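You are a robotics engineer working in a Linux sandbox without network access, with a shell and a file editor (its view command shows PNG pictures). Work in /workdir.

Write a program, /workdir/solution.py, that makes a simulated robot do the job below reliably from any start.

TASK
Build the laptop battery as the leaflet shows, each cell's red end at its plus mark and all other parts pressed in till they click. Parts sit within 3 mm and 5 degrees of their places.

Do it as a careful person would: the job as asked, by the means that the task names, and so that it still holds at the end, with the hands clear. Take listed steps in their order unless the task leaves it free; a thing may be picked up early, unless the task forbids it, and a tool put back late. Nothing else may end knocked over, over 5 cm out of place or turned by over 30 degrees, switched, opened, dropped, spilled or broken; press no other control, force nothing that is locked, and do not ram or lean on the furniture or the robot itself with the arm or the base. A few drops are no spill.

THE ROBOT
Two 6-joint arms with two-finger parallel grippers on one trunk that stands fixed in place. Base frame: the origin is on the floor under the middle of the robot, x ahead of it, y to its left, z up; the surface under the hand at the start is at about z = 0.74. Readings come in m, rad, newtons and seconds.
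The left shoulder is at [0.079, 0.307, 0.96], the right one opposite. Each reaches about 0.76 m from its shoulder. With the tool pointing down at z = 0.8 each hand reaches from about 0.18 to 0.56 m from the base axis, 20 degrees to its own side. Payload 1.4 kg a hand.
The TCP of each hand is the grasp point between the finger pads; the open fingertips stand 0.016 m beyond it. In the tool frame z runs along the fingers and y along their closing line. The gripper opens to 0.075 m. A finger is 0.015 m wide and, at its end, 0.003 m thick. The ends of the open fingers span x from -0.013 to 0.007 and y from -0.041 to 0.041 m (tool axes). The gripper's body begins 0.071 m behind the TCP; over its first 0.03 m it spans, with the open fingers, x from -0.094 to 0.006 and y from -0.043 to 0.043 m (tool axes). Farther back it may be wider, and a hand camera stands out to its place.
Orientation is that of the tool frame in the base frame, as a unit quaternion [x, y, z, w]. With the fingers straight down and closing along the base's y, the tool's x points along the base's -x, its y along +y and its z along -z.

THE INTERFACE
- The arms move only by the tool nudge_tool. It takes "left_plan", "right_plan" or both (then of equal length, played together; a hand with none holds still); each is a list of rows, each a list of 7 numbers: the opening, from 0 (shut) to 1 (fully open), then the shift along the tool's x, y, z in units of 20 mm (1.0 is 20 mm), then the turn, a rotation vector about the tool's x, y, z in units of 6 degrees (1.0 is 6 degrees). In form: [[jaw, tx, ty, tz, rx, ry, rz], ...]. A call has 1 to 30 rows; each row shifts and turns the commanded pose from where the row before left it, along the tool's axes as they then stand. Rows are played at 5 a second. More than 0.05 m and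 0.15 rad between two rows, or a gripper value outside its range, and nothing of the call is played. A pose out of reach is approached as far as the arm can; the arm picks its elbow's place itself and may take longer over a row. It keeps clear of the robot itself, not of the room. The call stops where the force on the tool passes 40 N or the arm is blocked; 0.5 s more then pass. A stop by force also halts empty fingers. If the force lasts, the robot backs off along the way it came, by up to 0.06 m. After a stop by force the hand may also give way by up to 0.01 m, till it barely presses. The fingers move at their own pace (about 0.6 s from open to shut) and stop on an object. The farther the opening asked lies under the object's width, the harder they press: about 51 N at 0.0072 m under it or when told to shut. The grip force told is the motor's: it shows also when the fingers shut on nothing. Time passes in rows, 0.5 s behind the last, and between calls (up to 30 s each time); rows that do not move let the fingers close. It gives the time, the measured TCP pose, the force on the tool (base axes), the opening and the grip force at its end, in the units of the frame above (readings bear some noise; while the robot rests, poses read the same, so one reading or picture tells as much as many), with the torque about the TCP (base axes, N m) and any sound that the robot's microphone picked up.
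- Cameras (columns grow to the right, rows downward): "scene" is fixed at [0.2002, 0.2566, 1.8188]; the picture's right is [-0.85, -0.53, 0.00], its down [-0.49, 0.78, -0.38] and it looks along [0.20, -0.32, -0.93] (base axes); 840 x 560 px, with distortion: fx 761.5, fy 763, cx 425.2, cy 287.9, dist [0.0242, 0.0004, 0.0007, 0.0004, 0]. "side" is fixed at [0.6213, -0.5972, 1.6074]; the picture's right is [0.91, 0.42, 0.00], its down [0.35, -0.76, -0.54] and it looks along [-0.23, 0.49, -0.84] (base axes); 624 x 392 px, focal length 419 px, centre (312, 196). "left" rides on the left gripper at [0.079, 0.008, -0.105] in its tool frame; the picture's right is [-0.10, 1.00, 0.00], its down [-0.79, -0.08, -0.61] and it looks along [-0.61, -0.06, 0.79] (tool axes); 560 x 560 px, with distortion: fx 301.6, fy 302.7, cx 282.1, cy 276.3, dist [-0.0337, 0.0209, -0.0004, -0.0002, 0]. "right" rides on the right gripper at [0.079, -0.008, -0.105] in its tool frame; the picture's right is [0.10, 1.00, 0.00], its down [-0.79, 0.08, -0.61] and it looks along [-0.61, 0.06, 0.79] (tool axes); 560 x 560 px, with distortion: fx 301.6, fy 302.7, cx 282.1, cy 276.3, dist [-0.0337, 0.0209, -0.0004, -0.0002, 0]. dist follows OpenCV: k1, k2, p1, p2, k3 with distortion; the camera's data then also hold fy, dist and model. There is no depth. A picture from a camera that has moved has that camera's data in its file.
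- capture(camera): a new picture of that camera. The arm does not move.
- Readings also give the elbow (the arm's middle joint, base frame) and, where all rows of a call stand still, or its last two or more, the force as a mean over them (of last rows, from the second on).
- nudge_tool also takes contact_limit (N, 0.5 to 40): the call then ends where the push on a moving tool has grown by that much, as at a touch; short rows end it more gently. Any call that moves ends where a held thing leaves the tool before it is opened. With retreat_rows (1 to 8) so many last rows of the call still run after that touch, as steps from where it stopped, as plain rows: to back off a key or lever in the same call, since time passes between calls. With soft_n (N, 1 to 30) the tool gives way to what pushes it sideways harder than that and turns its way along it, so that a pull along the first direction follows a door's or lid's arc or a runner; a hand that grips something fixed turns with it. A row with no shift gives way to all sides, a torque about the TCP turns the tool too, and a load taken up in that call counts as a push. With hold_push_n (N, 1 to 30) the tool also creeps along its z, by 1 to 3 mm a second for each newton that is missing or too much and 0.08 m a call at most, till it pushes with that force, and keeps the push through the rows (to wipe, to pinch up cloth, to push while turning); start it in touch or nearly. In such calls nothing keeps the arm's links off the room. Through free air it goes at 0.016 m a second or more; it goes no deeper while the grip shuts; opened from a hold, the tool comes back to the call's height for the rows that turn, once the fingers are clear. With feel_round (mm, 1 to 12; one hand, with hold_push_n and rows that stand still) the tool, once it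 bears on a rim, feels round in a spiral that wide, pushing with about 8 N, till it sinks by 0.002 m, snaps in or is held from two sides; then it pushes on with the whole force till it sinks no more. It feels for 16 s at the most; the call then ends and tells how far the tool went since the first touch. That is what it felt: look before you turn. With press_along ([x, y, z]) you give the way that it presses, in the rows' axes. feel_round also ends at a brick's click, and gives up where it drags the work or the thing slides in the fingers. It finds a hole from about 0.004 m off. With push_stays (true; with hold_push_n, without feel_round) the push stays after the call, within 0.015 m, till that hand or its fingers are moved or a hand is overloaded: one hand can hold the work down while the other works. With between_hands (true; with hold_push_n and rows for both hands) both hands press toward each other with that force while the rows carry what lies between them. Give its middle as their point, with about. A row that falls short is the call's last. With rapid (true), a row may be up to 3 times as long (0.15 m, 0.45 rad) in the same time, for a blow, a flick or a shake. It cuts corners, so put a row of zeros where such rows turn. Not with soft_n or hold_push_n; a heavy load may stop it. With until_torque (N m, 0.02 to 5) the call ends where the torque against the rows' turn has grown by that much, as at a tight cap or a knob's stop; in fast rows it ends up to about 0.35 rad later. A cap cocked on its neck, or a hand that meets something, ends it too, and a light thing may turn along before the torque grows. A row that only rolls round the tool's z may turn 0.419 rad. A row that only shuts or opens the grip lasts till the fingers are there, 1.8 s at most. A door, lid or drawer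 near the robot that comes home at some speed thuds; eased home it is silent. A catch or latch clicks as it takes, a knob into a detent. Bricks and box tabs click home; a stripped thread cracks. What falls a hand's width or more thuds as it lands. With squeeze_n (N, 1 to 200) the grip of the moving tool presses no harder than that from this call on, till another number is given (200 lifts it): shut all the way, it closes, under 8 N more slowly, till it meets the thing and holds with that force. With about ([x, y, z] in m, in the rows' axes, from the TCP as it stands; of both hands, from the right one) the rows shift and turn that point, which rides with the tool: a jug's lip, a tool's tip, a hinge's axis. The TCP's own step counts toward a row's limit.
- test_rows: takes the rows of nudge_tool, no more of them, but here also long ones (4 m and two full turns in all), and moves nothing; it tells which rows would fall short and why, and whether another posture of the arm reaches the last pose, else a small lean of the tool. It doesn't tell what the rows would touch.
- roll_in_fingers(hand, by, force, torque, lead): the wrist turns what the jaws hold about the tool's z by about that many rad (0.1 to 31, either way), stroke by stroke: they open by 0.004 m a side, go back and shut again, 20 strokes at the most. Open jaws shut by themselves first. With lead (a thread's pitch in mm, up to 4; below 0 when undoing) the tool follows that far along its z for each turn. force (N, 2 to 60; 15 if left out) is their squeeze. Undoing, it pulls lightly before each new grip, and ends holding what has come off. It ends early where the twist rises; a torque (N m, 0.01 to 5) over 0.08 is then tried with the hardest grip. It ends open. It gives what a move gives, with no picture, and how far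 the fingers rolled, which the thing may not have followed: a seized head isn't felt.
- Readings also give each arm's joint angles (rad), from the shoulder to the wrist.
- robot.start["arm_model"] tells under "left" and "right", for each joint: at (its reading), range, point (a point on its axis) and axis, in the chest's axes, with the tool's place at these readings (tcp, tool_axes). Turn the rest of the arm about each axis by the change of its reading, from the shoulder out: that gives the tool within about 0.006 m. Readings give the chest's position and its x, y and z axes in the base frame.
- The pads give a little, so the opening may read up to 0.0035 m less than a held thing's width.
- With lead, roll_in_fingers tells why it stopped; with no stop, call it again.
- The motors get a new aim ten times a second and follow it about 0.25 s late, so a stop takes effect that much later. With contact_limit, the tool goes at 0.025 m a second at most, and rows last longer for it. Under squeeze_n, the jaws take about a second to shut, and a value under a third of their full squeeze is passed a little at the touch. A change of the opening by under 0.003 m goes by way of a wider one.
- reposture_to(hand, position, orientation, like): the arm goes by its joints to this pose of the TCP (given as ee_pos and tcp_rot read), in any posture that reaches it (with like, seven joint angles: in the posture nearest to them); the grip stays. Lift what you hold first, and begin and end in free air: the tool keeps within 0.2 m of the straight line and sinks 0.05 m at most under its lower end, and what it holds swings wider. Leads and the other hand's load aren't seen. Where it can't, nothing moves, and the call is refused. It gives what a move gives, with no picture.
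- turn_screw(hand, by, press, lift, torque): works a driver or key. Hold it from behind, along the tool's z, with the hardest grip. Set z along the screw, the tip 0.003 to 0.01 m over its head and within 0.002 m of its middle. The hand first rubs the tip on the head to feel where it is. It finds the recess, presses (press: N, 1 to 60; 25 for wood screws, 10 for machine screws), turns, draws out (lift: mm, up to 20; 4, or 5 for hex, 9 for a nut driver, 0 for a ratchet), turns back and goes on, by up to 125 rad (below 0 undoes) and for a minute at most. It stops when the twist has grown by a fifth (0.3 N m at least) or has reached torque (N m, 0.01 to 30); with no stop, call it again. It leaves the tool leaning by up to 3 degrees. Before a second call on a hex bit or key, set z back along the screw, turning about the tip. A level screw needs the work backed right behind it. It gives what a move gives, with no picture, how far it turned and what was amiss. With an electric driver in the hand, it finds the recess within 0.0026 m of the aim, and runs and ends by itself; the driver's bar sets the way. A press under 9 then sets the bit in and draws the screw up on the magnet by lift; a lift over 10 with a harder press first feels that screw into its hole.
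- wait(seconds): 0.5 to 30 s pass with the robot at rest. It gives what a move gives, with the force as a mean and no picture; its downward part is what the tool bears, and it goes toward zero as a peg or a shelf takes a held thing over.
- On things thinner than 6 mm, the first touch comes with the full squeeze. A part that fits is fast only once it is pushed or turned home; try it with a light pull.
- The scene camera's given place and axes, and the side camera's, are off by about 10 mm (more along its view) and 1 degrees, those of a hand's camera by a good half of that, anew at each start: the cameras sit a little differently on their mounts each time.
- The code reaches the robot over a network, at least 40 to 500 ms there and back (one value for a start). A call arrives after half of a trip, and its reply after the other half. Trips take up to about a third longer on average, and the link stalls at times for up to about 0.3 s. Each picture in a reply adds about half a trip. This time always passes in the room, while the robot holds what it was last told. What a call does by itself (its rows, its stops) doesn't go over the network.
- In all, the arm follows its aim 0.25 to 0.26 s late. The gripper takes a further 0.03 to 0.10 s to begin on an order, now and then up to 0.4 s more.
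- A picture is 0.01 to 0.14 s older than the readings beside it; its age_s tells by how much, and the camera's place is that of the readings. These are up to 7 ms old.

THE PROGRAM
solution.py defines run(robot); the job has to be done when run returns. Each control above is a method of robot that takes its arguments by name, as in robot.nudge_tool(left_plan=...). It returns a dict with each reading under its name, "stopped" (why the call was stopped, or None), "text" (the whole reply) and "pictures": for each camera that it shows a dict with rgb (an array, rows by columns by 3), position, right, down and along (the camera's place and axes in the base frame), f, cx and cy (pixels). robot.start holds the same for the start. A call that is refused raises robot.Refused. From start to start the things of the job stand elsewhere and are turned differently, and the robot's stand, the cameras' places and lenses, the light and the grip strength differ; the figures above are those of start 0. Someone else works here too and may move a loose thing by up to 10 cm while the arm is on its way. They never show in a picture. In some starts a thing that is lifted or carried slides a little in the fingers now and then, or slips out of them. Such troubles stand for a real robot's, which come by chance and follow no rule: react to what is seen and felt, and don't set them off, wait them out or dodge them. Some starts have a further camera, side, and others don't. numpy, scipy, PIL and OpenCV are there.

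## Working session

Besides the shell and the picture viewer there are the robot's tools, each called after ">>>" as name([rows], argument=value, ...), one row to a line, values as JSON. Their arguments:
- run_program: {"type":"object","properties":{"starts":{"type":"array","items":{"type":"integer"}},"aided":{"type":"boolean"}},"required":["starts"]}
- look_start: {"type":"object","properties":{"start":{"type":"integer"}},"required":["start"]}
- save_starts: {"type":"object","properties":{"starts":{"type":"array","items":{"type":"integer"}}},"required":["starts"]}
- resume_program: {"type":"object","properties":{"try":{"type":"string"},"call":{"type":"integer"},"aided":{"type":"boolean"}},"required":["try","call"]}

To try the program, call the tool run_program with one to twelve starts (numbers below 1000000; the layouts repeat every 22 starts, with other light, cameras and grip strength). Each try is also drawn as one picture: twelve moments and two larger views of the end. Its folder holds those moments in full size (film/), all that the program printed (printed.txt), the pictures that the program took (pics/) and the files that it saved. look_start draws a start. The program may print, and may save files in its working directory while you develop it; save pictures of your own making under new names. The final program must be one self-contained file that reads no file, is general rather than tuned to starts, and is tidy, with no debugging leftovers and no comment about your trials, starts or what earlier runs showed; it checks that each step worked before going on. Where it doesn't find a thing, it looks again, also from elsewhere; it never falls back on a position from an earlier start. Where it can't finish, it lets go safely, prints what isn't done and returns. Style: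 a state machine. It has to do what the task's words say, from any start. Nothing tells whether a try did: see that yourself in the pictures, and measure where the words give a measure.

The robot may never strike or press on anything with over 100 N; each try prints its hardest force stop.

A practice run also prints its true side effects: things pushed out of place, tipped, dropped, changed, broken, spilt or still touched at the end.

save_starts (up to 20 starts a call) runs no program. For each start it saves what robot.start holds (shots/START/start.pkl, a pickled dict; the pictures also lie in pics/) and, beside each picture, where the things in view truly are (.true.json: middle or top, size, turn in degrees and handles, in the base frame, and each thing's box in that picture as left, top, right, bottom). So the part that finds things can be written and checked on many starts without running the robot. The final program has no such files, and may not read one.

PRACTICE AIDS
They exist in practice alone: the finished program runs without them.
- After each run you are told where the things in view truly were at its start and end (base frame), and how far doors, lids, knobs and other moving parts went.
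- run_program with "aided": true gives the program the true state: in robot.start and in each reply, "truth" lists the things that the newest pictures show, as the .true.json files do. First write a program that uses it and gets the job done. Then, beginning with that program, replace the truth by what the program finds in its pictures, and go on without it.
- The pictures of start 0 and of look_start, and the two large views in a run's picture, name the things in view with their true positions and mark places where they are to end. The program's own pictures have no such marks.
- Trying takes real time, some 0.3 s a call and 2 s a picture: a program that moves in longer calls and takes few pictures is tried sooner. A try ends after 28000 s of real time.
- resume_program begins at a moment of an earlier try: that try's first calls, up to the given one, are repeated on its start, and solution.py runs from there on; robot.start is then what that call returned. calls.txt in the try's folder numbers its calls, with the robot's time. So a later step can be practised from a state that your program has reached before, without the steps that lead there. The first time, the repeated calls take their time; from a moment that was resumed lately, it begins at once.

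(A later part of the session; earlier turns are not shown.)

```bash
cd /workdir; cat src/m_job.py
```

```text
# ---------------------------------------------------------------- the job

class GiveUp(Exception):
    """The job cannot be finished."""


HERE = np.eye(4)
SIDES = {"left": 1, "right": -1}
DRILL = (((-0.04, 0.06, 0.15), 0, 0), ((-0.01, 0.08, 0.08), -90, 0), ((0.0, 0.0, 0.06), -40, 10),
         ((0.0, 0.05, 0.06), 0, 20), ((0.0, 0.10, 0.07), 45, 0), ((0.0, 0.03, 0.06), -90, 20))
SWEEP = ([(x, 0.1) for x in (-0.15, 0.0, 0.13, 0.25)] + [(x, 0.3) for x in (0.25, 0.13, 0.0, -0.15)]
         + [(x, 0.46) for x in (-0.13, 0.0, 0.13)])
FINE = np.r_[0.5 * MM, 0.5 * MM, 1.2 * MM, 0.7 * DEGREE, 0.7 * DEGREE, 0.3 * DEGREE]
COARSE = FINE * [2.5, 2.5, 1, 2, 2, 4]
SURE, SLIDE = 0.25, 2 * MM


def proud(kind, offset):
    """How far the highest end of a part stands over its seat, from its pose relative to the seat."""
    return offset[2, 3] + abs(offset[2, :2]) @ kind.size[:2] / 2


def misfit(kind, offset):
    """How far the ends of a part lie beside or over their places, from its pose relative to the seat."""
    ends = np.outer((-0.5, 0.5), kind.size * [1, 0, 0])
    return np.linalg.norm(np.maximum(apply(offset, ends) - ends, [-1, -1, 0]), axis=1).max()


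def toppling(kind, T, place):
    """The turn, none or a half, that makes a part lying at T point away from a place at which it may have stood."""
    backward = abs(T[2, 2]) < 0.5 and 4 * MM < (place - T[:3, 3]) @ T[:3, 2] < 0.02
    return kind.flip if backward else HERE


def in_fingers(kind, seen, axis):
    """The tool's pose in a part's frame once the fingers have shut across an axis of it, from its pose in the tool's frame before."""
    across = seen[:3, axis]
    seen = pose(rot(np.cross(across * np.sign(across[1]), (0, 1, 0)))) @ shifted(seen, (0, 0, -0.012))
    return inv(shifted(seen, (0, -seen[1, 3], 0.011 if kind is CELL else 0.012)))


class Workplace:
    """The arms, what is known of the things before them, and the skills that the states are made of."""

    def __init__(self, robot):
        self.robot, self.estimate, self.ear = robot, Estimate(), Ear()
        self.arms = [Arm(robot, hand, self.estimate, self.ear) for hand in ("left", "right")]
        self.estimate.share([arm.calibration.span for arm in self.arms], doubt(40, 40, 8, 0.3, 0.3, 5))
        self.jig, self.tray, self.mark = (Mark(self.estimate) for _ in range(3))
        self.table, self.loose, self.fitted, self.hunches = None, [], [], []
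        self.pick, self.hold, self.mistaken, self.failures, self.demand = None, None, [], [], 1.0

    # ------------------------------------------------------------ what stands where

    def built(self, frame=HERE):
        return [(TRAY, frame)] + [(seat.kind.shape, frame @ seat.pose) for seat in self.fitted]

    def bodies(self, but=None):
        loose = [(part.kind.shape, part.pose) for part in self.loose if part is not but]
        return self.built(self.tray.pose) + [(JIG, self.jig.pose)] + loose

    def around(self, but=None):
        return Surroundings(self.table, self.bodies(but), self.failures)

    def held_pose(self):
        return self.arm.pose @ inv(self.hold)

    def holding(self):
        width = self.pick.width
        return max(0.4 * width, width - 4.5 * MM) < self.arm.opening < width + 2 * MM

    # ------------------------------------------------------------ moving about

    def use(self, arm):
        """Work with this arm from now on, the other one parked."""
        if arm is not self.arm:
            self.park()
            self.arm = arm

    def park(self):
        side = SIDES[self.arm.hand]
        self.travel(pose(pointing(side * 35), (0.24, side * 0.43, TABLE_Z + 0.23)))

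    def travel(self, goal):
        """Go to a pose by the lowest way that clears all things."""
        arm, start = self.arm, self.arm.pose
        points = finger_points(max(arm.opening, arm.jaw * FULL_OPENING))
        if self.hold is not None:
            points = np.vstack([points, apply(inv(self.hold), self.pick.part.kind.shape.corners)])
        ways = []
        for height in (0.055, 0.08, 0.11, 0.15) if self.table else (0.15,):
            ends = [arm.within_reach(shifted(T, UP * max(TABLE_Z + height - apply(T, points)[:, 2].min(), 0))) for T in (start, goal)]
            first, last = arm.kin.solve(arm.calibration.as_read(np.array(ends)))
            way = np.array([arm.calibration.true_pose(first + s * (last - first), 0 * first) for s in np.linspace(0, 1, 25)])
            cost = 100 * height + 1000 * max(-arm.room(way).min(), 0)
            if self.table:
                lowest = placed(way, points)[..., 2].min() - TABLE_Z
                cost += self.around().cost(way, points, 0.015).max() + 2000 * max(0.045 - lowest, 0)
            ways.append((cost, ends))
        up, over = min(ways, key=lambda way: way[0])[1]
        if gap(start, up)[0] > 4 * MM:
            arm.line(up, 0.02)
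        if gap(over, goal)[0] > 4 * MM:
            arm.swing(over)
            arm.line(goal, 0.02)
        else:
            arm.swing(goal)

    def rise(self, height, push=None):
        arm = self.arm
        bend, room = min(0.4, arm.bend(arm.pose) - 0.03), min(0.0, arm.room(arm.pose) - 0.02)
        arm.line(arm.within_reach(shifted(arm.pose, UP * height), bend, room), push=push)

    def vantage(self, arm, point, height, turn=0.0, ahead=1.0):
        """A pose from which the camera sees a point of the table from that height, as steeply as it can."""
        roll, pitch = choices(np.arange(-90, 91, 15.0), np.arange(-20, 41, 5.0))
        R = pointing(np.angle(complex(*(point - arm.kin.base)[:2]), deg=True) + roll, pitch)
        sight = R @ arm.mount[:3, :3] @ [0.0, -0.35, 1.0]
        poses = pose(R, point + sight * height / sight[:, 2:] - R @ arm.mount[:3, 3])
        barred = (arm.room(poses) < 0.1) | (arm.bend(poses) < 0.4) | (poses[:, 0, 3] > ahead)
        hidden = beam_gap(np.linspace(point, (poses @ arm.mount)[:, :3, 3], 12, axis=1)) < 0
        cost = abs(pitch + 10) + 0.2 * abs(roll - turn) + 100 * hidden + 1e3 * barred
        if self.table:
            cost += 40 * self.around().cost(poses, finger_points(FULL_OPENING), 0.02)
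        return poses[cost.argmin()] if cost.min() < 1e3 else None

    # ------------------------------------------------------------ looking

    def look(self, others=()):
        """A picture by the working hand, which also brings the tray's place and the calibration up to date."""
        view, others = self.arm.look(), list(others)
        if self.hold is not None:
            others.append((self.pick.part.kind.shape, self.held_pose()))
        self.estimate.observe(self.arm, view, self.tray, self.built(), [(JIG, self.jig.pose)] + others, 0, 0.45)
        self.estimate.observe(self.arm, view, self.jig, [(JIG, HERE)], self.built(self.tray.pose) + others, 0, 0.45)
        say("  look", untwist(inv(self.jig.pose) @ self.tray.pose)[[0, 1, 5]] * [1e3, 1e3, 57.3], view=view)
        return view

    def look_at(self, point, height, turn):
        """A picture of a point of the table by the handier arm, or None if it cannot take one."""
        arm = min(self.arms, key=lambda arm: np.linalg.norm((point - arm.kin.base)[:2]) + 0.1 * (arm is not self.arm))
        T = self.vantage(arm, np.r_[point[:2], TABLE_Z], height, turn)
        if T is None:
            return None
        self.use(arm)
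        arm.jaw = 1.0
        self.travel(T)
        return self.look()

    def stray(self, kind):
        """The pose of a part of that kind that lies on the tray besides the fitted ones, or None."""
        points = apply(self.tray.pose, np.outer((0.12, 0.09, 0.03, -0.03, -0.09, -0.12), (0, SIDES[self.arm.hand], 0)))
        views = [self.look_at(point, 0.19, turn) for point, turn in zip(points, (40, 0, 0, 0, 0, 40))]
        sure, T = find_stray(kind, [view for view in views if view], self.tray.pose, self.bodies())
        say("  stray", sure, *([] if T is None else [untwist(inv(self.tray.pose) @ T) * ([1e3] * 3 + [57.3] * 3)]), shown=[] if T is None else [(kind.shape, T)])
        return T if sure > (1.8 if kind.pale else 1) * SURE * self.demand else None

    def lock_on(self, guess, first):
        """Find the tray with the working hand's camera, from several places if need be."""
        arm = self.arm
        views = [View(self.robot.start["pictures"][arm.hand])]
        for turn, x, y, height in ((0, 0, 0, 0.3), (-25, 0, 0.05, 0.36), (25, 0.1, 0, 0.4), (0, -0.1, 0.1, 0.4), (0, 0, -0.1, 0.4)):
            T = self.vantage(arm, guess + (x, SIDES[arm.hand] * y, 0), height, turn)
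            if T is None:
                continue
            self.travel(T)
            view = arm.look()
            views.append(view)
            arm.mount, share = fit_mount(views, arm.told_mount, arm.opening)
            view.T, view.hidden = arm.pose @ arm.mount, gripper_mask(view, arm.mount, arm.opening)
            if share < 0.5 or len(views) < 3:
                continue
            T, share = find_tray(view, 3.0)
            say("  tray", arm.hand, share, T[:3, 3], yaw_of(T))
            if share > 0.55 and (first or gap(T, self.jig.pose)[0] < 0.1 and gap(T, self.jig.pose)[1] < 0.5):
                if first:
                    self.jig.put(pose(rot_z(yaw_of(T)), (*T[:2, 3], TABLE_Z + TRAY_FLOOR)), 0, 0)
                    self.tray.put(self.jig.pose, 0.5 * MM, 0.2 * DEGREE)
                self.estimate.take(arm, self.jig, inv(arm.pose) @ T, np.linalg.inv(doubt(2, 2, 2, 0.7, 0.7, 0.7)))
                return
        raise GiveUp("the tray is not in sight")

    def calibrate(self):
        """Look at the tray from many postures, so as to learn the arm's faults and the camera's colours."""
        arm, side, balances = self.arm, SIDES[self.arm.hand], []
        for (x, y, z), yaw, pitch in DRILL:
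            T = arm.within_reach(pose(pointing(side * yaw, pitch), np.r_[self.jig.pose[:2, 3], TABLE_Z] + (x, side * y, z)))
            if arm.room(T) > 0.04:
                arm.swing(T)
                balances.append(colour_balance(self.look(), self.jig.pose))
        arm.balance = np.nanmedian(balances, 0)

    def credit(self, kind, place):
        """How far a likeness counts: less for a pale part on a rack, and where one was mistaken before."""
        on_rack = kind.pale and self.table.at(self.table.grown(self.table.racks, 0.004), place)
        return 0.55 ** (int(on_rack) + sum(1.3 * covered([part], place[:2], 5 * MM) for part in self.mistaken))

    def spot_parts(self, kind, views, count, rests):
        """Add up to so many parts of a kind, resting in one of these ways, that the views show and that are not yet known.

        The runners-up are kept as hunches."""
        table, parts, least = self.table, [], SURE * self.demand
        known = [part for part in self.loose if part.kind is kind or kind is not CELL]
        unlikely = (table.jig if kind.directed else table.bulky) | (table.heights > 0.03)
        for barred, demand in ((unlikely, least), (table.jig | ~unlikely | ~table.grown(table.mat, 0.025), 2 * SURE)):

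            def allowed(places):
                return ~table.at(barred | table.beyond, places) & ~covered(known + parts, places, 5 * MM)

            found = [(sure * self.credit(kind, T[:3, 3]), T) for rest in rests for sure, T in find_parts(kind, views, count, allowed, rest)]
            found.sort(key=lambda fit: -fit[0])
            say("  found", kind.name, *[np.r_[sure, T[:2, 3], T[2, 2]] for sure, T in found[:count + 2]])
            parts += [Part(kind, table.resting(kind, T), doubtful=sure < 2 * least)
                      for sure, T in found[:count - len(parts)] if sure > demand]
            for sure, T in found[:count + 2]:
                noted = parts + [hunch for hunch in self.hunches if hunch.kind is kind]
                self.hunches += [Part(kind, T)] if sure > 0.5 * demand and not covered(noted, T[:2, 3], 0.02) else []
            if len(parts) == count or kind.pale and self.demand == 1:
                break
        self.loose += parts
        return parts

    def locate(self, reach=0.0):
        """Measure where the part to be picked lies; false if it is not there. With a reach, it is sought and judged anew."""
        arm, part = self.arm, self.pick.part
        kind, view = part.kind, self.look([(part.kind.shape, part.pose)])
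        others, T = self.bodies(part), self.mark.pose
        sure, seen = fit_part(view, kind, T, others)
        if reach and sure < 0.7:
            turns = np.arange(-88, 89, 8) if kind.size[kind.long] < 0.035 else np.arange(-24, 25, 8)
            for rest in kind.rests if sure < 0.5 else kind.rests[1:]:
                U = self.table.resting(kind, self.mark.pose @ pose(rest)) if rest is not kind.rests[0] else self.mark.pose
                fit = fit_part(view, kind, match_part(view, kind, U, reach, turns), others)
                turned = rest is not kind.rests[0]
                if fit[0] > sure + 0.15 * turned and not (turned and U[2, 2] < -0.5):
                    (sure, seen), T = fit, U
            if self.mark.pose[2, 2] > 0.8:
                T, seen = (U @ toppling(kind, seen, self.mark.pose[:3, 3]) for U in (T, seen))
        say("  locate", sure, untwist(inv(self.mark.pose) @ seen) * ([1e3] * 3 + [57.3] * 3), shown=[(kind.shape, seen)])
        if reach and sure < (1.6 if kind is PAD else 1 if part.doubtful or kind.pale else 0.6) * SURE * self.demand:
            return False
        if sure > SURE / 2 and (gap(seen, self.mark.pose)[0] > 4 * MM or gap(seen, self.mark.pose)[1] > 5 * DEGREE):
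            turn = rotvec(seen[:3, :3] @ T[:3, :3].T)[2]
            self.mark.put(pose(rot_z(turn) @ T[:3, :3], view.on_plane(view.project(seen[:3, 3]), T[2, 3])), 4 * MM, 5 * DEGREE)
        in_tool = inv(arm.pose) @ self.mark.pose
        ray = unit(in_tool[:3, 3] - arm.mount[:3, 3])
        noise = carry(in_tool) @ doubt(0.1, 0.1, 0.1, 0.5, 0.5, 0.5) @ carry(in_tool).T
        noise[:3, :3] += np.outer(ray, ray) * (8 * MM) ** 2
        share = self.estimate.observe(arm, view, self.mark, [(kind.shape, HERE)], others, noise, 0.4)
        say("  share", share)
        part.pose = self.mark.pose
        return sure > SURE / 2 or share > 0.6

    def watch_hold(self):
        """Look at the held part and note where it sits in the fingers; gives how far it has slid along their pads.

        The depth and tilt of a small part do not show from here, so they stay as they were when it was gripped.
        A cell that sinks out of the fingers seems to slide one way, so that way counts for more."""
        view, kind, P = self.look(), self.pick.part.kind, self.held_pose()
        view.T = self.arm.pose @ self.arm.mount
        across = self.arm.pose[:3, 1]
        up = P[:3, abs(P[2, :3]).argmax()] if kind is not CELL else np.cross(P[:3, 0], across)
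        frame = pose(np.c_[unit(np.cross(across, up)), across, unit(np.cross(np.cross(across, up), across))], P[:3, 3])
        rest = (0.4, 2, 1, 1.5, 0.4) if kind is LID else (0.3, 0.02, 0.1, 0.05, 0.3)
< truncated lines 268-574 >
...f pick.part.kind.pale else []
            self.demand *= 0.85 if pick.part.askew else 1
            return self.lose(before[:3, 3])
        moved, turned = gap(before, pick.part.pose)
        if moved > 0.01 or turned > 12 * DEGREE:
            return self.choose
        return self.draw_near if isinstance(pick, Rake) else self.grip

    def grip(self):
        """Lower the fingers round the part, shut them and lift it."""
        arm, pick, part = self.arm, self.pick, self.pick.part
        clear = (part.kind.size[2] - part.kind.lift + 7 * MM) / -(part.pose @ pick.grip)[2, 2]
        if pick.blind:
            self.travel(backed(part.pose @ pick.grip, 0.05))
        arm.line(backed(part.pose @ pick.grip, clear))
        if not pick.blind and not self.locate():
            self.failures.append(part.pose @ pick.grip)
            arm.line(backed(arm.pose, 0.04))
            return self.lose(part.pose[:3, 3])
        goal = shifted(part.pose @ pick.grip, UP * self.trim)
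        arm.settle(backed(goal, clear), COARSE, tries=2)
        self.shut_at(goal)
        if part.askew and self.unclicked() < 0:
            return self.leave_in_tray
        return self.lift if self.holding() else self.let_lie

    def lift(self):
        """Try whether what is gripped comes up, and see how it sits in the fingers."""
        arm, pick, part, start = self.arm, self.pick, self.pick.part, self.arm.pose
        self.rise(0.014, (0, 0, 0))
        say("  lifted", (arm.pose - start)[:3, 3] * 1e3, arm.force)
        if arm.pose[2, 3] < start[2, 3] + (3 if part.kind is LID else 6) * MM:
            arm.line(start, push=(0, 0, 0))
            return self.let_lie
        self.hold = in_fingers(part.kind, inv(start) @ part.pose, pick.axis)
        self.loose.remove(part)
        self.handled, self.suspect, self.trim = True, self.suspect or abs(part.pose[2, 2]) < 0.8, 0
        if abs(part.pose[2, 2]) < 0.8:
            print(f"The {part.kind.name} had fallen over.")
        self.rise(0.016)
        if part.askew and (self.unclicked() < 0 or self.tray_follows(start)):
            arm.line(start, 0.003, push=(0, 0, 0))
            return self.leave_in_tray
        if pick.blind or self.watch_hold() > (1.25 + 0.5 * self.tries) * SLIDE:
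            self.failures.append(start)
            return self.set_down
        if pick.passing:
            return self.hand_over
        return self.carry if pick.direct and not part.askew else self.set_down

    def hand_over(self):
        """Stand up a part that is too long to be gripped by its ends: the other hand takes it by its top, if that is toward it."""
        pick, kind, giver, hold = self.pick, self.pick.part.kind, self.arm, self.hold
        taker = self.arms[giver is self.arms[0]]
        meeting = Meeting(giver, taker, pick, hold, self.around())
        say("  meeting", meeting.cost)
        self.tries += 3
        if meeting.cost > 3 * DETOUR or self.tries > 40:
            return self.set_down
        self.travel(meeting.place @ hold)
        P, taken = self.held_pose(), False
        self.arm, self.hold, taker.jaw = taker, None, meeting.opening / FULL_OPENING
        try:
            other_side, pick.odds = pick.odds, self.odds_of_top(kind, P, meeting.grip)
            if pick.odds >= other_side:
                self.shut_at(P @ meeting.grip)
                taken = 0.4 * kind.size[1] < taker.opening < kind.size[1] + 2 * MM
            else:
                hold, pick.rest = inv(kind.flip) @ hold, pick.rest @ kind.flip[:3, :3]
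        finally:
            if taken:
                hold = in_fingers(kind, inv(taker.pose) @ P, 1)
                pick.arm, pick.width, pick.rest, giver, taker = taker, kind.size[1], np.eye(3), taker, giver
            self.withdraw(taker)
            self.arm, self.hold = giver, hold
        return self.set_down if taken else self.hand_over

    def let_lie(self):
        """Open the fingers again, which have shut on nothing or on something that is fast; grip lower or higher next time."""
        part = self.pick.part
        part.snags, self.trim = part.snags + 1, np.clip(self.trim + (1.5 if self.holding() else -2) * MM, -4 * MM, 3 * MM)
        self.arm.set_opening(self.pick.opening)
        self.arm.line(backed(self.arm.pose, 0.04))
        self.failures.append(part.pose @ self.pick.grip)
        if part.snags < 3 - part.doubtful:
            return self.choose
        self.mistaken, self.trim = self.mistaken + [part] * part.kind.pale, 0
        return self.lose(part.pose[:3, 3])

    def leave_in_tray(self):
        """Let go of a part that has turned out to be fast in the tray: it is home, or it is one that was fitted before."""
        part, seat = self.pick.part, self.seats[0]
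        self.loose = [other for other in self.loose if other is not part]
        self.arm.relax()
        self.let_go(part.kind.slack, 0.03)
        self.tray.loosen(2 * MM, DEGREE)
        if gap(part.pose, self.tray.pose @ seat.pose)[0] < 0.012:
            return self.check if seat.kind is CELL else self.tick_off
        return self.search_table

    def draw_near(self):
        """Rake a part nearer that cannot be gripped where it lies."""
        arm, rake = self.arm, self.pick
        T, place = rake.part.pose @ rake.grip, rake.part.pose[:3, 3]
        self.travel(shifted(T, UP * 0.03))
        arm.line(shifted(T, UP * 0.012))
        arm.settle(shifted(T, UP * 0.01), COARSE, tries=2)
        arm.line(shifted(T, -UP * 2 * MM), 0.003, push=-UP)
        say("  landed", (arm.pose - T)[:3, 3] * 1e3, arm.force)
        way = [shifted(T, share * rake.way - UP * 2 * MM) for share in np.linspace(0, 1, 20)]
        arm.play(arm.joints(way), [-1.5 * UP] * len(way))
        say("  raked", (arm.pose - T)[:3, 3] * 1e3, arm.force)
        arm.line(shifted(arm.pose, UP * 0.01 - 0.1 * rake.way), 0.004)
        self.rise(0.03)
        self.tries += 2
        return self.lose(place + 0.7 * rake.way)

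    def carry(self):
        """Take the part over its seat."""
        seat = self.seats[0]
        costs = seating_costs(self.arm, seat, self.tray.pose, self.hold[None], self.around())[0]
        if costs.min() > 3 * DETOUR:
            return self.set_down
        self.way, self.attempts, self.pops = seat.ways[costs.argmin()] @ pose(None, (self.bias, 0, 0)), 0, self.ear.pops
        self.travel(shifted(self.tray.pose @ self.way @ self.hold, UP * (seat.kind.rim + 0.02)))
        return self.insert if self.watch_hold() < SLIDE else self.set_down

    def insert(self):
        """Aim the part at its seat and let it in; where it catches on the rim, feel for the opening."""
        arm, kind = self.arm, self.seats[0].kind
        self.attempts += 1
        hover = max(kind.rim + 2 * MM, kind.drop)
        arm.line(shifted(self.tray.pose @ self.way @ self.hold, UP * (hover + 5 * MM)), 0.006)
        if self.watch_hold() > SLIDE:
            return self.set_down
        if self.attempts > 4:
            return self.judge_side
        goal = self.tray.pose @ self.way
        arm.line(shifted(goal @ self.hold, UP * (hover + MM)), 0.004)
        arm.settle(shifted(goal @ self.hold, UP * hover), FINE, inv(self.hold)[:3, 3], 3)
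        say("  settled", goal=goal)
        self.tray.loosen(1.5 * MM, 0.6 * DEGREE)
        if kind.drop > kind.rim or self.sinks(goal):
            return self.release
        miss = (inv(goal) @ self.held_pose())[:2, 3]
        along, across = (-np.sign(miss[k] + 1e-9) * goal[:3, k] * [1, 1, 0] for k in (0, 1))
        ways = [across, along, -across, -along] if abs(miss[1]) > 0.4 * abs(miss[0]) else [along, across, -along, -across]
        return self.release if self.rub(goal, ways[:2 * self.attempts]) else self.insert

    def judge_side(self):
        """A part of nearly square section that keeps catching on the rim may be lying on its side."""
        kind = self.seats[0].kind
        if self.suspect and kind.square:
            self.hold, self.pick.rest = inv(pose(kind.rests[1])) @ self.hold, kind.rests[1]
        self.suspect = not self.suspect
        return self.set_down

    def release(self):
        """Let the part go in its seat."""
        kind = self.seats[0].kind
        self.arm.relax()
        height = (self.held_pose() - self.tray.pose @ self.way)[2, 3]
        if kind.drop < kind.rim and height > kind.drop + 3.5 * MM and self.unclicked() >= 0:
            return self.insert
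        self.let_go(kind.slack, max(kind.size[2] - kind.lift + 0.014, 0.02))
        return self.check

    def set_down(self):
        """Stand the part on a free spot of the mat, to be gripped anew."""
        arm, part = self.arm, self.pick.part
        spot = free_spot(self.pick, self.hold, self.seats[0], self.arms, self.tray.pose, self.around())
        if spot is None:
            raise GiveUp(f"there is no room to put the {part.kind.name} down")
        self.travel(shifted(spot @ self.hold, UP * 0.03))
        self.watch_hold()
        arm.line(shifted(spot @ self.hold, UP * 0.008))
        landed = self.lower(spot, -4 * MM)
        arm.relax()
        if self.held_pose()[2, 3] > spot[2, 3] + landed + 1.5 * MM:
            self.lower(spot, landed - 1.5 * MM)
        left = self.held_pose()
        self.let_go(0.01, 0.03)
        self.loose.append(Part(part.kind, pose(spot[:3, :3], (*left[:2, 3], spot[2, 3]))))
        return self.choose

    def check(self):
        """See that the part stands in its seat."""
        seat = self.seats[0]
        if seat.kind in (CELL, LID):
            return self.check_cell if seat.kind is CELL else self.check_lid
        sure, offset = self.inspect(seat)
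        if self.unclicked() < 0:
            return self.tick_off
        return self.press if sure > SURE / 2 and np.linalg.norm(offset[:2, 3]) < 6 * MM + abs(offset[2, 3]) else self.take_back

    def check_cell(self):
        """A cell does not click: in doubt, feel whether it lies as low as it should."""
        seat = self.seats[0]
        sure, offset = self.inspect(seat)
        if sure > 1.4 * SURE and misfit(CELL, offset) < 3 * MM:
            return self.tick_off
        if self.tap(seat, 0, (4, 7)) > 3.5 * MM:
            return self.take_back
        sure, offset = self.inspect(seat)
        return self.tick_off if sure > SURE / 2 and misfit(CELL, offset) < 4.5 * MM else self.search_tray

    def check_lid(self):
        """Square the lid on the tray; if an end stays up, it is to be put on a little farther that way."""
        seat = self.seats[0]
        self.inspect(seat)
        for _ in range(2):
            self.square(seat)
            offset = self.inspect(seat)[1]
            if proud(LID, offset) < 4 * MM:
                return self.tick_off if self.unclicked() < 0 else self.take_back if self.unclicked() > 0 else self.press
        if abs(offset[2, 0]) * LID.size[0] > 3 * MM:
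            self.bias = np.clip(self.bias + 0.6 * MM * np.sign(offset[2, 0]), -1.2 * MM, 1.2 * MM)
        return self.take_back

    def press(self):
        """Press the part in till it clicks."""
        seat, fast = self.seats[0], self.ear.fast
        end = min(max(seat.kind.size[0] / 2 - 0.012, 0), 0.06)
        for along, forces in ((0, (6, 11, 16)), (-end, (8, 16)), (end, (8, 16)), (0, (12, 24))):
            self.tap(seat, along, forces)
            if self.ear.fast > fast or self.unclicked() < 0:
                return self.tick_off
            self.inspect(seat)
        if self.ear.pops > self.pops and seat.kind is not LID:
            self.press_again(seat, 1)
        return self.tick_off if self.unclicked() < 0 else self.judge_way_up

    def judge_way_up(self):
        """A part that will not click may be the wrong way up, if it has lain on its side or has failed before."""
        kind, T = self.seats[0].kind, self.tray.pose @ self.way
        if self.suspect and kind.size[kind.long] < WIDEST and not kind.directed:
            view = self.look([(kind.shape, T)])
            upright, turned = (fit_part(view, kind, U, self.bodies())[0] for U in (T, T @ kind.flip))
            self.way = self.way @ kind.flip if turned > 0.9 * upright or kind.square else self.way
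        self.suspect = not self.suspect
        return self.take_back

    def mend(self):
        """Press in again what has popped loose."""
        print("A part has popped loose and is pressed in again.")
        self.press_again(self.fitted[-1])
        if self.unclicked() > 0:
            print("It was not heard to click.")
            self.ear.snaps += self.unclicked()
        return self.choose

    def take_back(self):
        """Count a part that is not home as loose again."""
        kind = self.seats[0].kind
        print(f"The {kind.name} is not home and is taken out again.")
        T = self.stray(kind) if kind is CELL else None
        self.loose.append(Part(kind, shifted(self.tray.pose @ self.way, UP * 3 * MM) if T is None else T, askew=True))
        return self.choose

    def tick_off(self):
        self.fitted.append(self.seats.pop(0))
        self.tries, self.bias, self.failures, self.mistaken, self.demand = 0, 0, [], [], 1.0
        self.handled = self.suspect = False
        return self.choose

    def recover(self):
        """Go on after a move that was stopped."""
        self.jolts += 1
        if self.jolts > 40 or self.table is None:
            raise GiveUp("the arm keeps being stopped")
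        if self.hold is not None and not self.holding():
            print(f"The {self.pick.part.kind.name} has slipped out of the fingers.")
            return self.lose(self.arm.pose[:3, 3])
        picking = self.pick and self.pick.part in self.loose
        self.failures += [self.pick.part.pose @ self.pick.grip if picking else self.arm.pose] * 2
        if self.hold is None and self.arm.jaw == 0 and self.arm.opening > 2 * MM:
            self.arm.set_opening(self.arm.opening + 0.01)
        self.rise(0.03)
        return self.choose if self.hold is None else self.set_down

    def abandon(self):
        """Put down what is held, take the hand away and tell what is left to do."""
        print("Not done:", ", ".join(seat.kind.name for seat in self.seats))
        for step in (self.set_down, self.put_on_tray, self.park):
            try:
                if self.hold is not None or step == self.park:
                    step()
            except (GiveUp, *self.troubles) as trouble:
                print(f"While letting go: {trouble}.")
        return None

    def put_on_tray(self):
        """With no room elsewhere, lay the held part on the tray over its seat."""
        goal = self.tray.pose @ self.seats[0].pose
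        goal = pose(self.held_pose()[:3, :3], goal[:3, 3])
        self.travel(shifted(goal @ self.hold, UP * 0.04))
        self.lower(goal, self.seats[0].kind.rim)
        self.let_go(0.01, 0.04)

    def finish(self):
        self.park()
        print("The battery is built.")
        return None


def say(*words, **more):
    pass


def run(robot):
    job = Job(robot)
    job.run(job.survey)
```

```bash
cd /workdir; sed -n 268,575p src/m_job.py
```

```text
        fits = [fit_motion(view, [(kind.shape, P)], self.bodies(), frame, doubt(size, *rest), reaches)
                for size, reaches in ((0.7, [2, 2]), (3, [10, 4, 2]))]
        M, share, _ = fits[int(fits[1][2][0, 0] > 1.6 * fits[0][2][0, 0])]
        say("  hold", share, untwist(inv(frame) @ M @ frame) * ([1e3] * 3 + [57.3] * 3), [round(f[2][0, 0] * 1e-6) for f in fits], shown=[(kind.shape, M @ P)])
        if share < (0.5 if kind is LID else 0.12):
            return np.inf
        self.hold = inv(M @ P) @ self.arm.pose
        shift = (inv(frame) @ M @ frame)[0, 3]
        return 0.0 if kind is LID else max(shift, -1.7 * shift) if kind is CELL else abs(shift)

    def odds_of_top(self, kind, P, grip):
        """Come up to a part that the other hand holds at P; how much more the near face looks like its top than its underside."""
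        self.travel(self.arm.within_reach(backed(P @ grip, 0.1)))
        self.arm.line(backed(P @ grip, 0.03))
        view = self.look([(kind.shape, P)])
        upright, turned = (fit_part(view, kind, U, self.bodies())[0] + 0.01 for U in (P, P @ kind.flip))
        say("  top", upright, turned, shown=[(kind.shape, P)])
        return upright / turned

    def tray_follows(self, start):
        """Whether the tray has come along with the hand since that stood at the start."""
        view, held = self.arm.look(), [(self.pick.part.kind.shape, self.held_pose())]
        stayed, came = (fit_motion(view, self.built(T), held, T, doubt(2, 2, 2, 1, 1, 1), [6, 2])[1]
                        for T in (self.tray.pose, shifted(self.tray.pose, (self.arm.pose - start)[:3, 3])))
        say("  follows", stayed, came)
        return came > max(stayed, 0.35)

    def inspect(self, seat):
        """How sure a new picture makes it that the seat's part is there, and its pose relative to the seat."""
        view = self.look([(seat.kind.shape, self.tray.pose @ seat.pose)])
        T = self.tray.pose @ seat.pose
        sure, seen = fit_part(view, seat.kind, T, self.bodies())
        say("  inspect", sure, untwist(inv(T) @ seen) * ([1e3] * 3 + [57.3] * 3), shown=[(seat.kind.shape, seen)])
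        return sure, inv(T) @ seen

    # ------------------------------------------------------------ touching

    def shut_at(self, goal):
        """Bring the open fingers round a part and shut them, gently at first."""
        arm = self.arm
        arm.line(goal, 0.004)
        arm.settle(goal, COARSE, tries=2)
        if gap(arm.pose, goal)[0] > 7 * MM:
            raise Jolt("the fingers do not get round the part")
        arm.relax()
        arm.settle(goal, 2 * COARSE, tries=1)
        arm.set_opening(0, 5)
        arm.set_opening(0)
        say("  gripped", arm.opening, untwist(inv(goal) @ arm.pose) * ([1e3] * 3 + [57.3] * 3))

    def withdraw(self, arm):
        """Open a hand that is beside the other one, draw it back along its fingers and park it."""
        self.arm = arm
        arm.set_opening(Meeting.opening)
        arm.line(arm.within_reach(backed(arm.pose, 0.09)))
        self.park()

    def lower(self, goal, height):
        """Bring the held part down to that height over the goal, if nothing stops it; gives the height reached."""
        self.arm.line(shifted(goal @ self.hold, UP * height), 0.003, push=(0, 0, 0))
        say("  lowered", goal=goal)
        return self.held_pose()[2, 3] - goal[2, 3]

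    def sinks(self, goal):
        """Whether the held part, going down from where it is, passes the rim and gets to where it is let go."""
        kind = self.pick.part.kind
        for height in sorted({max(kind.rim - 5.5 * MM, kind.drop), kind.drop}, reverse=True):
            nearer = shifted(goal, (self.held_pose() - goal)[:3, 3] * [0.5, 0.5, 0])
            caught = self.lower(nearer, height) > min(height + 2.7 * MM, kind.rim - 1.5 * MM)
            if caught or self.unclicked() < 0:
                return self.unclicked() < 0
        return True

    def rub(self, goal, ways):
        """Slide the held part along the rim under a light weight, in each of some ways; true when it sinks in."""
        arm, landed, force = self.arm, self.held_pose()[2, 3], 0.7
        for way in ways:
            for _ in range(5):
                offset = (self.held_pose() - goal)[:3, 3] @ way
                if offset > 1.7 * MM:
                    break
                aim = shifted(goal, way * (offset + MM) + UP * (landed - MM - goal[2, 3])) @ self.hold
                arm.play(arm.joints([blend(arm.pose, aim, s) for s in (0.5, 1)]), [way * force * s - 2.5 * UP for s in (0.7, 1)])
                say("  rub", way * force, goal=goal)
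                if self.unclicked() < 0 or self.held_pose()[2, 3] < landed - 1.8 * MM:
                    return self.unclicked() < 0 or self.sinks(goal)
                force += 0.4
            force = max(0.7, force - 0.8)
        return False

    def let_go(self, slack, height):
        """Open the fingers and draw them off."""
        self.hold = None
        self.arm.set_opening(self.pick.width + slack)
        say("  opened")
        self.rise(height)

    def stand_over(self, seat, alongs, height, opening, turns=(0, 180)):
        """Bring the handier arm over a seat; gives the pose at which the fingertips are that high over its middle."""
        along, turn, pitch = choices(alongs, turns, np.arange(-36, 37, 6))
        frame = self.tray.pose @ seat.pose
        R = pointing(yaw_of(frame) / DEGREE + turn, pitch)
        poses = pose(R, apply(frame, np.c_[along, 0 * along, height + 0 * along])) @ pose(None, -fingertip(R))
        cost = 0.25 * abs(pitch) + 100 * abs(along) + self.around().cost(shifted(poses, UP * 3 * MM), finger_points(opening), 1.5 * MM)
        change = 14 * np.minimum(np.linalg.norm(R - self.arm.pose[:3, :3], axis=(1, 2)), 1)
        costs = np.array([cost + reach_cost(arm, poses, shifted(poses, UP * 0.04)) + (change if arm is self.arm else 20)
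                          for arm in self.arms])
        if not np.isfinite(costs.min()):
            raise Jolt("out of reach")
        hand, best = np.unravel_index(costs.argmin(), costs.shape)
        in_tray = inv(self.tray.pose) @ poses[best]
        self.use(self.arms[hand])
        self.arm.jaw = opening / FULL_OPENING
        over = pose(poses[best, :3, :3], (*poses[best, :2, 3], max(poses[best, 2, 3], frame[2, 3]) + 0.028))
        if gap(self.arm.pose, over)[0] > 0.025 or gap(self.arm.pose, over)[1] > 0.15:
            self.travel(over)
            self.look([] if seat in self.fitted else [(seat.kind.shape, frame)])
        return self.tray.pose @ in_tray

    def tap(self, seat, along, forces):
        """Press on the seat's part with the shut fingertips, harder and harder till it clicks; gives how high it stands."""
        fast = self.ear.fast
        T = self.stand_over(seat, [along], seat.kind.size[2] / 2, 0.0, range(0, 360, 30 if seat.kind is LID else 180))
        arm, tip = self.arm, fingertip(T)
        arm.line(shifted(T, UP * (min(seat.kind.rim, 8 * MM) + 4 * MM)))
        if arm.opening > 2 * MM:
            arm.set_opening(0)
        arm.line(shifted(T, UP * 5 * MM), 0.004, push=(0, 0, 0))
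        if np.linalg.norm((apply(arm.pose, tip) - apply(T, tip))[:2]) > 1.5 * MM:
            arm.settle(shifted(T, UP * 6 * MM), COARSE * [1, 1, 2, 1, 1, 1], tip, 2)
        arm.line(T, 0.003, push=-UP)
        for force in forces:
            arm.play(arm.joints([T]) * 2, [-UP * force] * 2)
            say("  tap", force, (apply(arm.pose, tip) - apply(T, tip)) * 1e3)
            if self.ear.fast > fast:
                break
        height = (apply(arm.pose, tip) - apply(T, tip))[2]
        arm.play(arm.joints([T]) * 2, [-UP * force / 2, 0 * UP])
        self.tray.loosen(0.7 * MM, 0.3 * DEGREE)
        self.rise(0.02)
        say("  tapped")
        return height

    def square(self, seat):
        """Pinch the lid and the tray under it together: their sides come flush, and the lid drops over the parts."""
        T = self.stand_over(seat, (0, -0.025, 0.025, -0.05, 0.05), 3.5 * MM - seat.pose[2, 3], 0.072)
        self.arm.line(T, 0.006)
        self.arm.settle(T, COARSE, tries=2)
        self.arm.set_opening(0, 6)
        say("  pinched", self.arm.opening)
        self.arm.set_opening(0.072)
        self.tray.loosen(1.5 * MM, 0.6 * DEGREE)
        self.rise(0.04)

    def unclicked(self):
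        """How many of the fitted parts have popped loose, going by the sounds."""
        return sum(seat.kind is not CELL for seat in self.fitted) - self.ear.fast

    def press_again(self, last, spare=0):
        """Press on the fitted parts, those nearest to a seat first, till as many have clicked as should, and some to spare."""
        kinds = [seat.kind for seat in self.fitted]
        open_to_view = self.fitted[kinds.index(LID) if LID in kinds else 0:]
        near = sorted((seat for seat in open_to_view if seat.kind is not CELL), key=last.distance)
        for seat, force in [(seat, force) for force in (7, 9, 9) for seat in near]:
            for _ in range(3):
                pops = self.ear.pops
                if self.unclicked() + spare > 0:
                    say("  again", seat.kind.name, seat.pose[1, 3] * 1e3)
                    self.tap(seat, 0, [force])
                if self.ear.pops == pops:
                    break


class Job(Workplace):
    """The state machine. Each state is a method that returns the next state, or None at the end."""

    def __init__(self, robot):
        super().__init__(robot)
        self.seats, self.way, self.lost_at = list(LEAFLET), None, None
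        self.tries = self.attempts = self.jolts = self.pops = self.bias = self.trim = 0
        self.handled = self.suspect = False
        self.troubles = (Jolt, robot.Refused, ValueError, cv2.error)

    def run(self, state):
        while state:
            say("STATE", state.__name__, job=self)
            try:
                state = state()
            except GiveUp as reason:
                print(f"Giving up: {reason}.")
                state = self.abandon
            except self.troubles as trouble:
                say("  JOLT", repr(trouble), trouble=trouble)
                state = self.recover

    def survey(self):
        """Find the tray, calibrate each arm on it and look over the table."""
        T, share = find_tray(View(self.robot.start["pictures"]["scene"]), 0.7)
        before_chest = np.mean([arm.kin.base for arm in self.arms], 0) + (0.34, 0, 0)
        guess, views = np.r_[(T[:3, 3] if share > 0.55 else before_chest)[:2], TABLE_Z], []
        for first, arm in zip((True, False), self.arms[::-1]):
            self.use(arm)
            self.lock_on(guess, first)
            self.calibrate()
            guess = np.r_[self.jig.pose[:2, 3], TABLE_Z]
            for x, y in SWEEP:
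                T = self.vantage(arm, guess + (x, SIDES[arm.hand] * y, 0), 0.28 if y < 0.4 else 0.32, ahead=guess[0] + 0.14)
                if T is not None:
                    self.travel(T)
                    views.append(self.look())
        say("  views", views=views)
        self.table = Table(views, self.jig.pose)
        kinds = [seat.kind for seat in self.seats]
        self.table.racks &= ~covered(self.spot_parts(LID, views, 1, LID.rests), self.table.grid, 5 * MM)
        for kind in dict.fromkeys(kind for kind in kinds if kind is not LID):
            self.spot_parts(kind, views, kinds.count(kind), kind.rests[:1])
        self.table.carve(views, [(part.kind.shape, part.pose) for part in self.loose])
        return self.choose

    def choose(self):
        """Pick the part, the arm and the grip for the next seat."""
        if self.unclicked() > 0 and not any(part.askew for part in self.loose):
            return self.mend
        if not self.seats:
            return self.finish
        seat, self.tries, self.pick, self.lost_at = self.seats[0], self.tries + 1, None, None
        if self.tries > 40:
            raise GiveUp(f"the {seat.kind.name} would not go in")
        bound = 300.0
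        for part in [part for part in self.loose if part.askew] or self.loose:
            for arm in sorted(self.arms, key=lambda arm: arm is not self.arm) if part.kind is seat.kind else ():
                change = 3 * (arm is not self.arm)
                pick = Pick(arm, part, seat, self.tray.pose, self.around(part), bound - change)
                if pick.cost < bound - change:
                    self.pick, bound = pick, pick.cost + change
        for part in self.loose if bound > 5 * DETOUR else ():
            flat = abs(part.pose[2, 2]) < 0.8 or part.kind.size[2] < part.kind.size[:2].min()
            if part.kind is seat.kind and not part.doubtful and not part.askew and (flat or not self.pick):
                rake = min((Rake(arm, part, self.around(part)) for arm in self.arms), key=lambda rake: rake.cost)
                self.pick, bound = (rake, rake.cost) if rake.cost < bound else (self.pick, bound)
        say("  pick", pick=self.pick)
        return self.approach if self.pick else self.search

    def sweep(self, points, height=0.27):
        """Look at points of the table in turn, till a new part of the kind that is needed shows; true if one does."""
        kind, views = self.seats[0].kind, []
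        for number, point in enumerate(points):
            view = self.look_at(point, height, 40 * (-1) ** (number + self.tries))
            if view:
                views = views[-3:] + [view.without([(part.kind.shape, part.pose) for part in self.loose if part.kind is kind])]
                for part in self.spot_parts(kind, views, 1, kind.rests) if number else ():
                    part.pose = part.pose @ toppling(kind, part.pose, point)
                    return True
        return False

    def search(self):
        """Look for a part of the kind that is needed, round the place where one was lost."""
        if self.lost_at is not None and self.sweep([self.lost_at] * 2):
            return self.choose
        return self.search_tray if self.handled or self.demand < 1 else self.search_table

    def search_tray(self):
        """Look whether such a part has fallen on the tray, or into one of its seats."""
        kind = self.seats[0].kind
        T = self.stray(kind)
        if T is None:
            return self.search_table
        self.tries += 1
        for seat, way in [(seat, way) for seat in self.seats if seat.kind is kind and self.tries < 12 for way in seat.ways]:
            offset = inv(self.tray.pose @ way) @ T
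            if misfit(kind, offset) < 7 * MM and offset[2, 2] > 0.9:
                self.seats.insert(0, self.seats.pop(self.seats.index(seat)))
                self.way = way
                self.stand_over(seat, [0], 0.01, 0.03)
                return self.check
        self.loose.append(Part(kind, T, askew=True))
        return self.choose

    def search_table(self):
        """Follow the hunches, then look all over the table; if that is in vain, be content with less likeness the next time."""
        for hunch in [hunch for hunch in self.hunches if hunch.kind is self.seats[0].kind and not hunch.snags]:
            hunch.snags += 1
            if self.sweep([hunch.pose[:3, 3]] * 2, 0.18):
                return self.choose
        middle = self.jig.pose[:3, 3]
        near = middle if self.lost_at is None else self.lost_at
        points = [middle + (x, side * y, 0) for x, y in SWEEP for side in (1, -1) if y < 0.4]
        if not self.sweep(sorted(points, key=lambda point: np.linalg.norm(point - near))):
            self.demand, self.tries = 0.75 * self.demand, self.tries + 4
        return self.choose

    def lose(self, place):
        """Strike the part that was to be picked off the list, and seek it round that place."""
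        self.loose, self.hold, self.lost_at = [part for part in self.loose if part is not self.pick.part], None, place
        return self.search

    def approach(self):
        """Bring the open hand over the part and make sure that it is still there."""
        pick, before = self.pick, self.pick.part.pose
        self.use(pick.arm)
        self.arm.jaw = pick.opening / FULL_OPENING
        self.mark.put(before, 5 * MM, 5 * DEGREE)
        above = self.vantage(pick.arm, before[:3, 3], 0.17) if pick.blind else None
        self.travel(backed(before @ pick.grip, 0.05) if above is None else above)
        if not self.locate(0.015):
            self.failures.append(before @ pick.grip)
            self.mistaken += [pick.part] if pick.part.kind.pale else []
            self.demand *= 0.85 if pick.part.askew else 1
```

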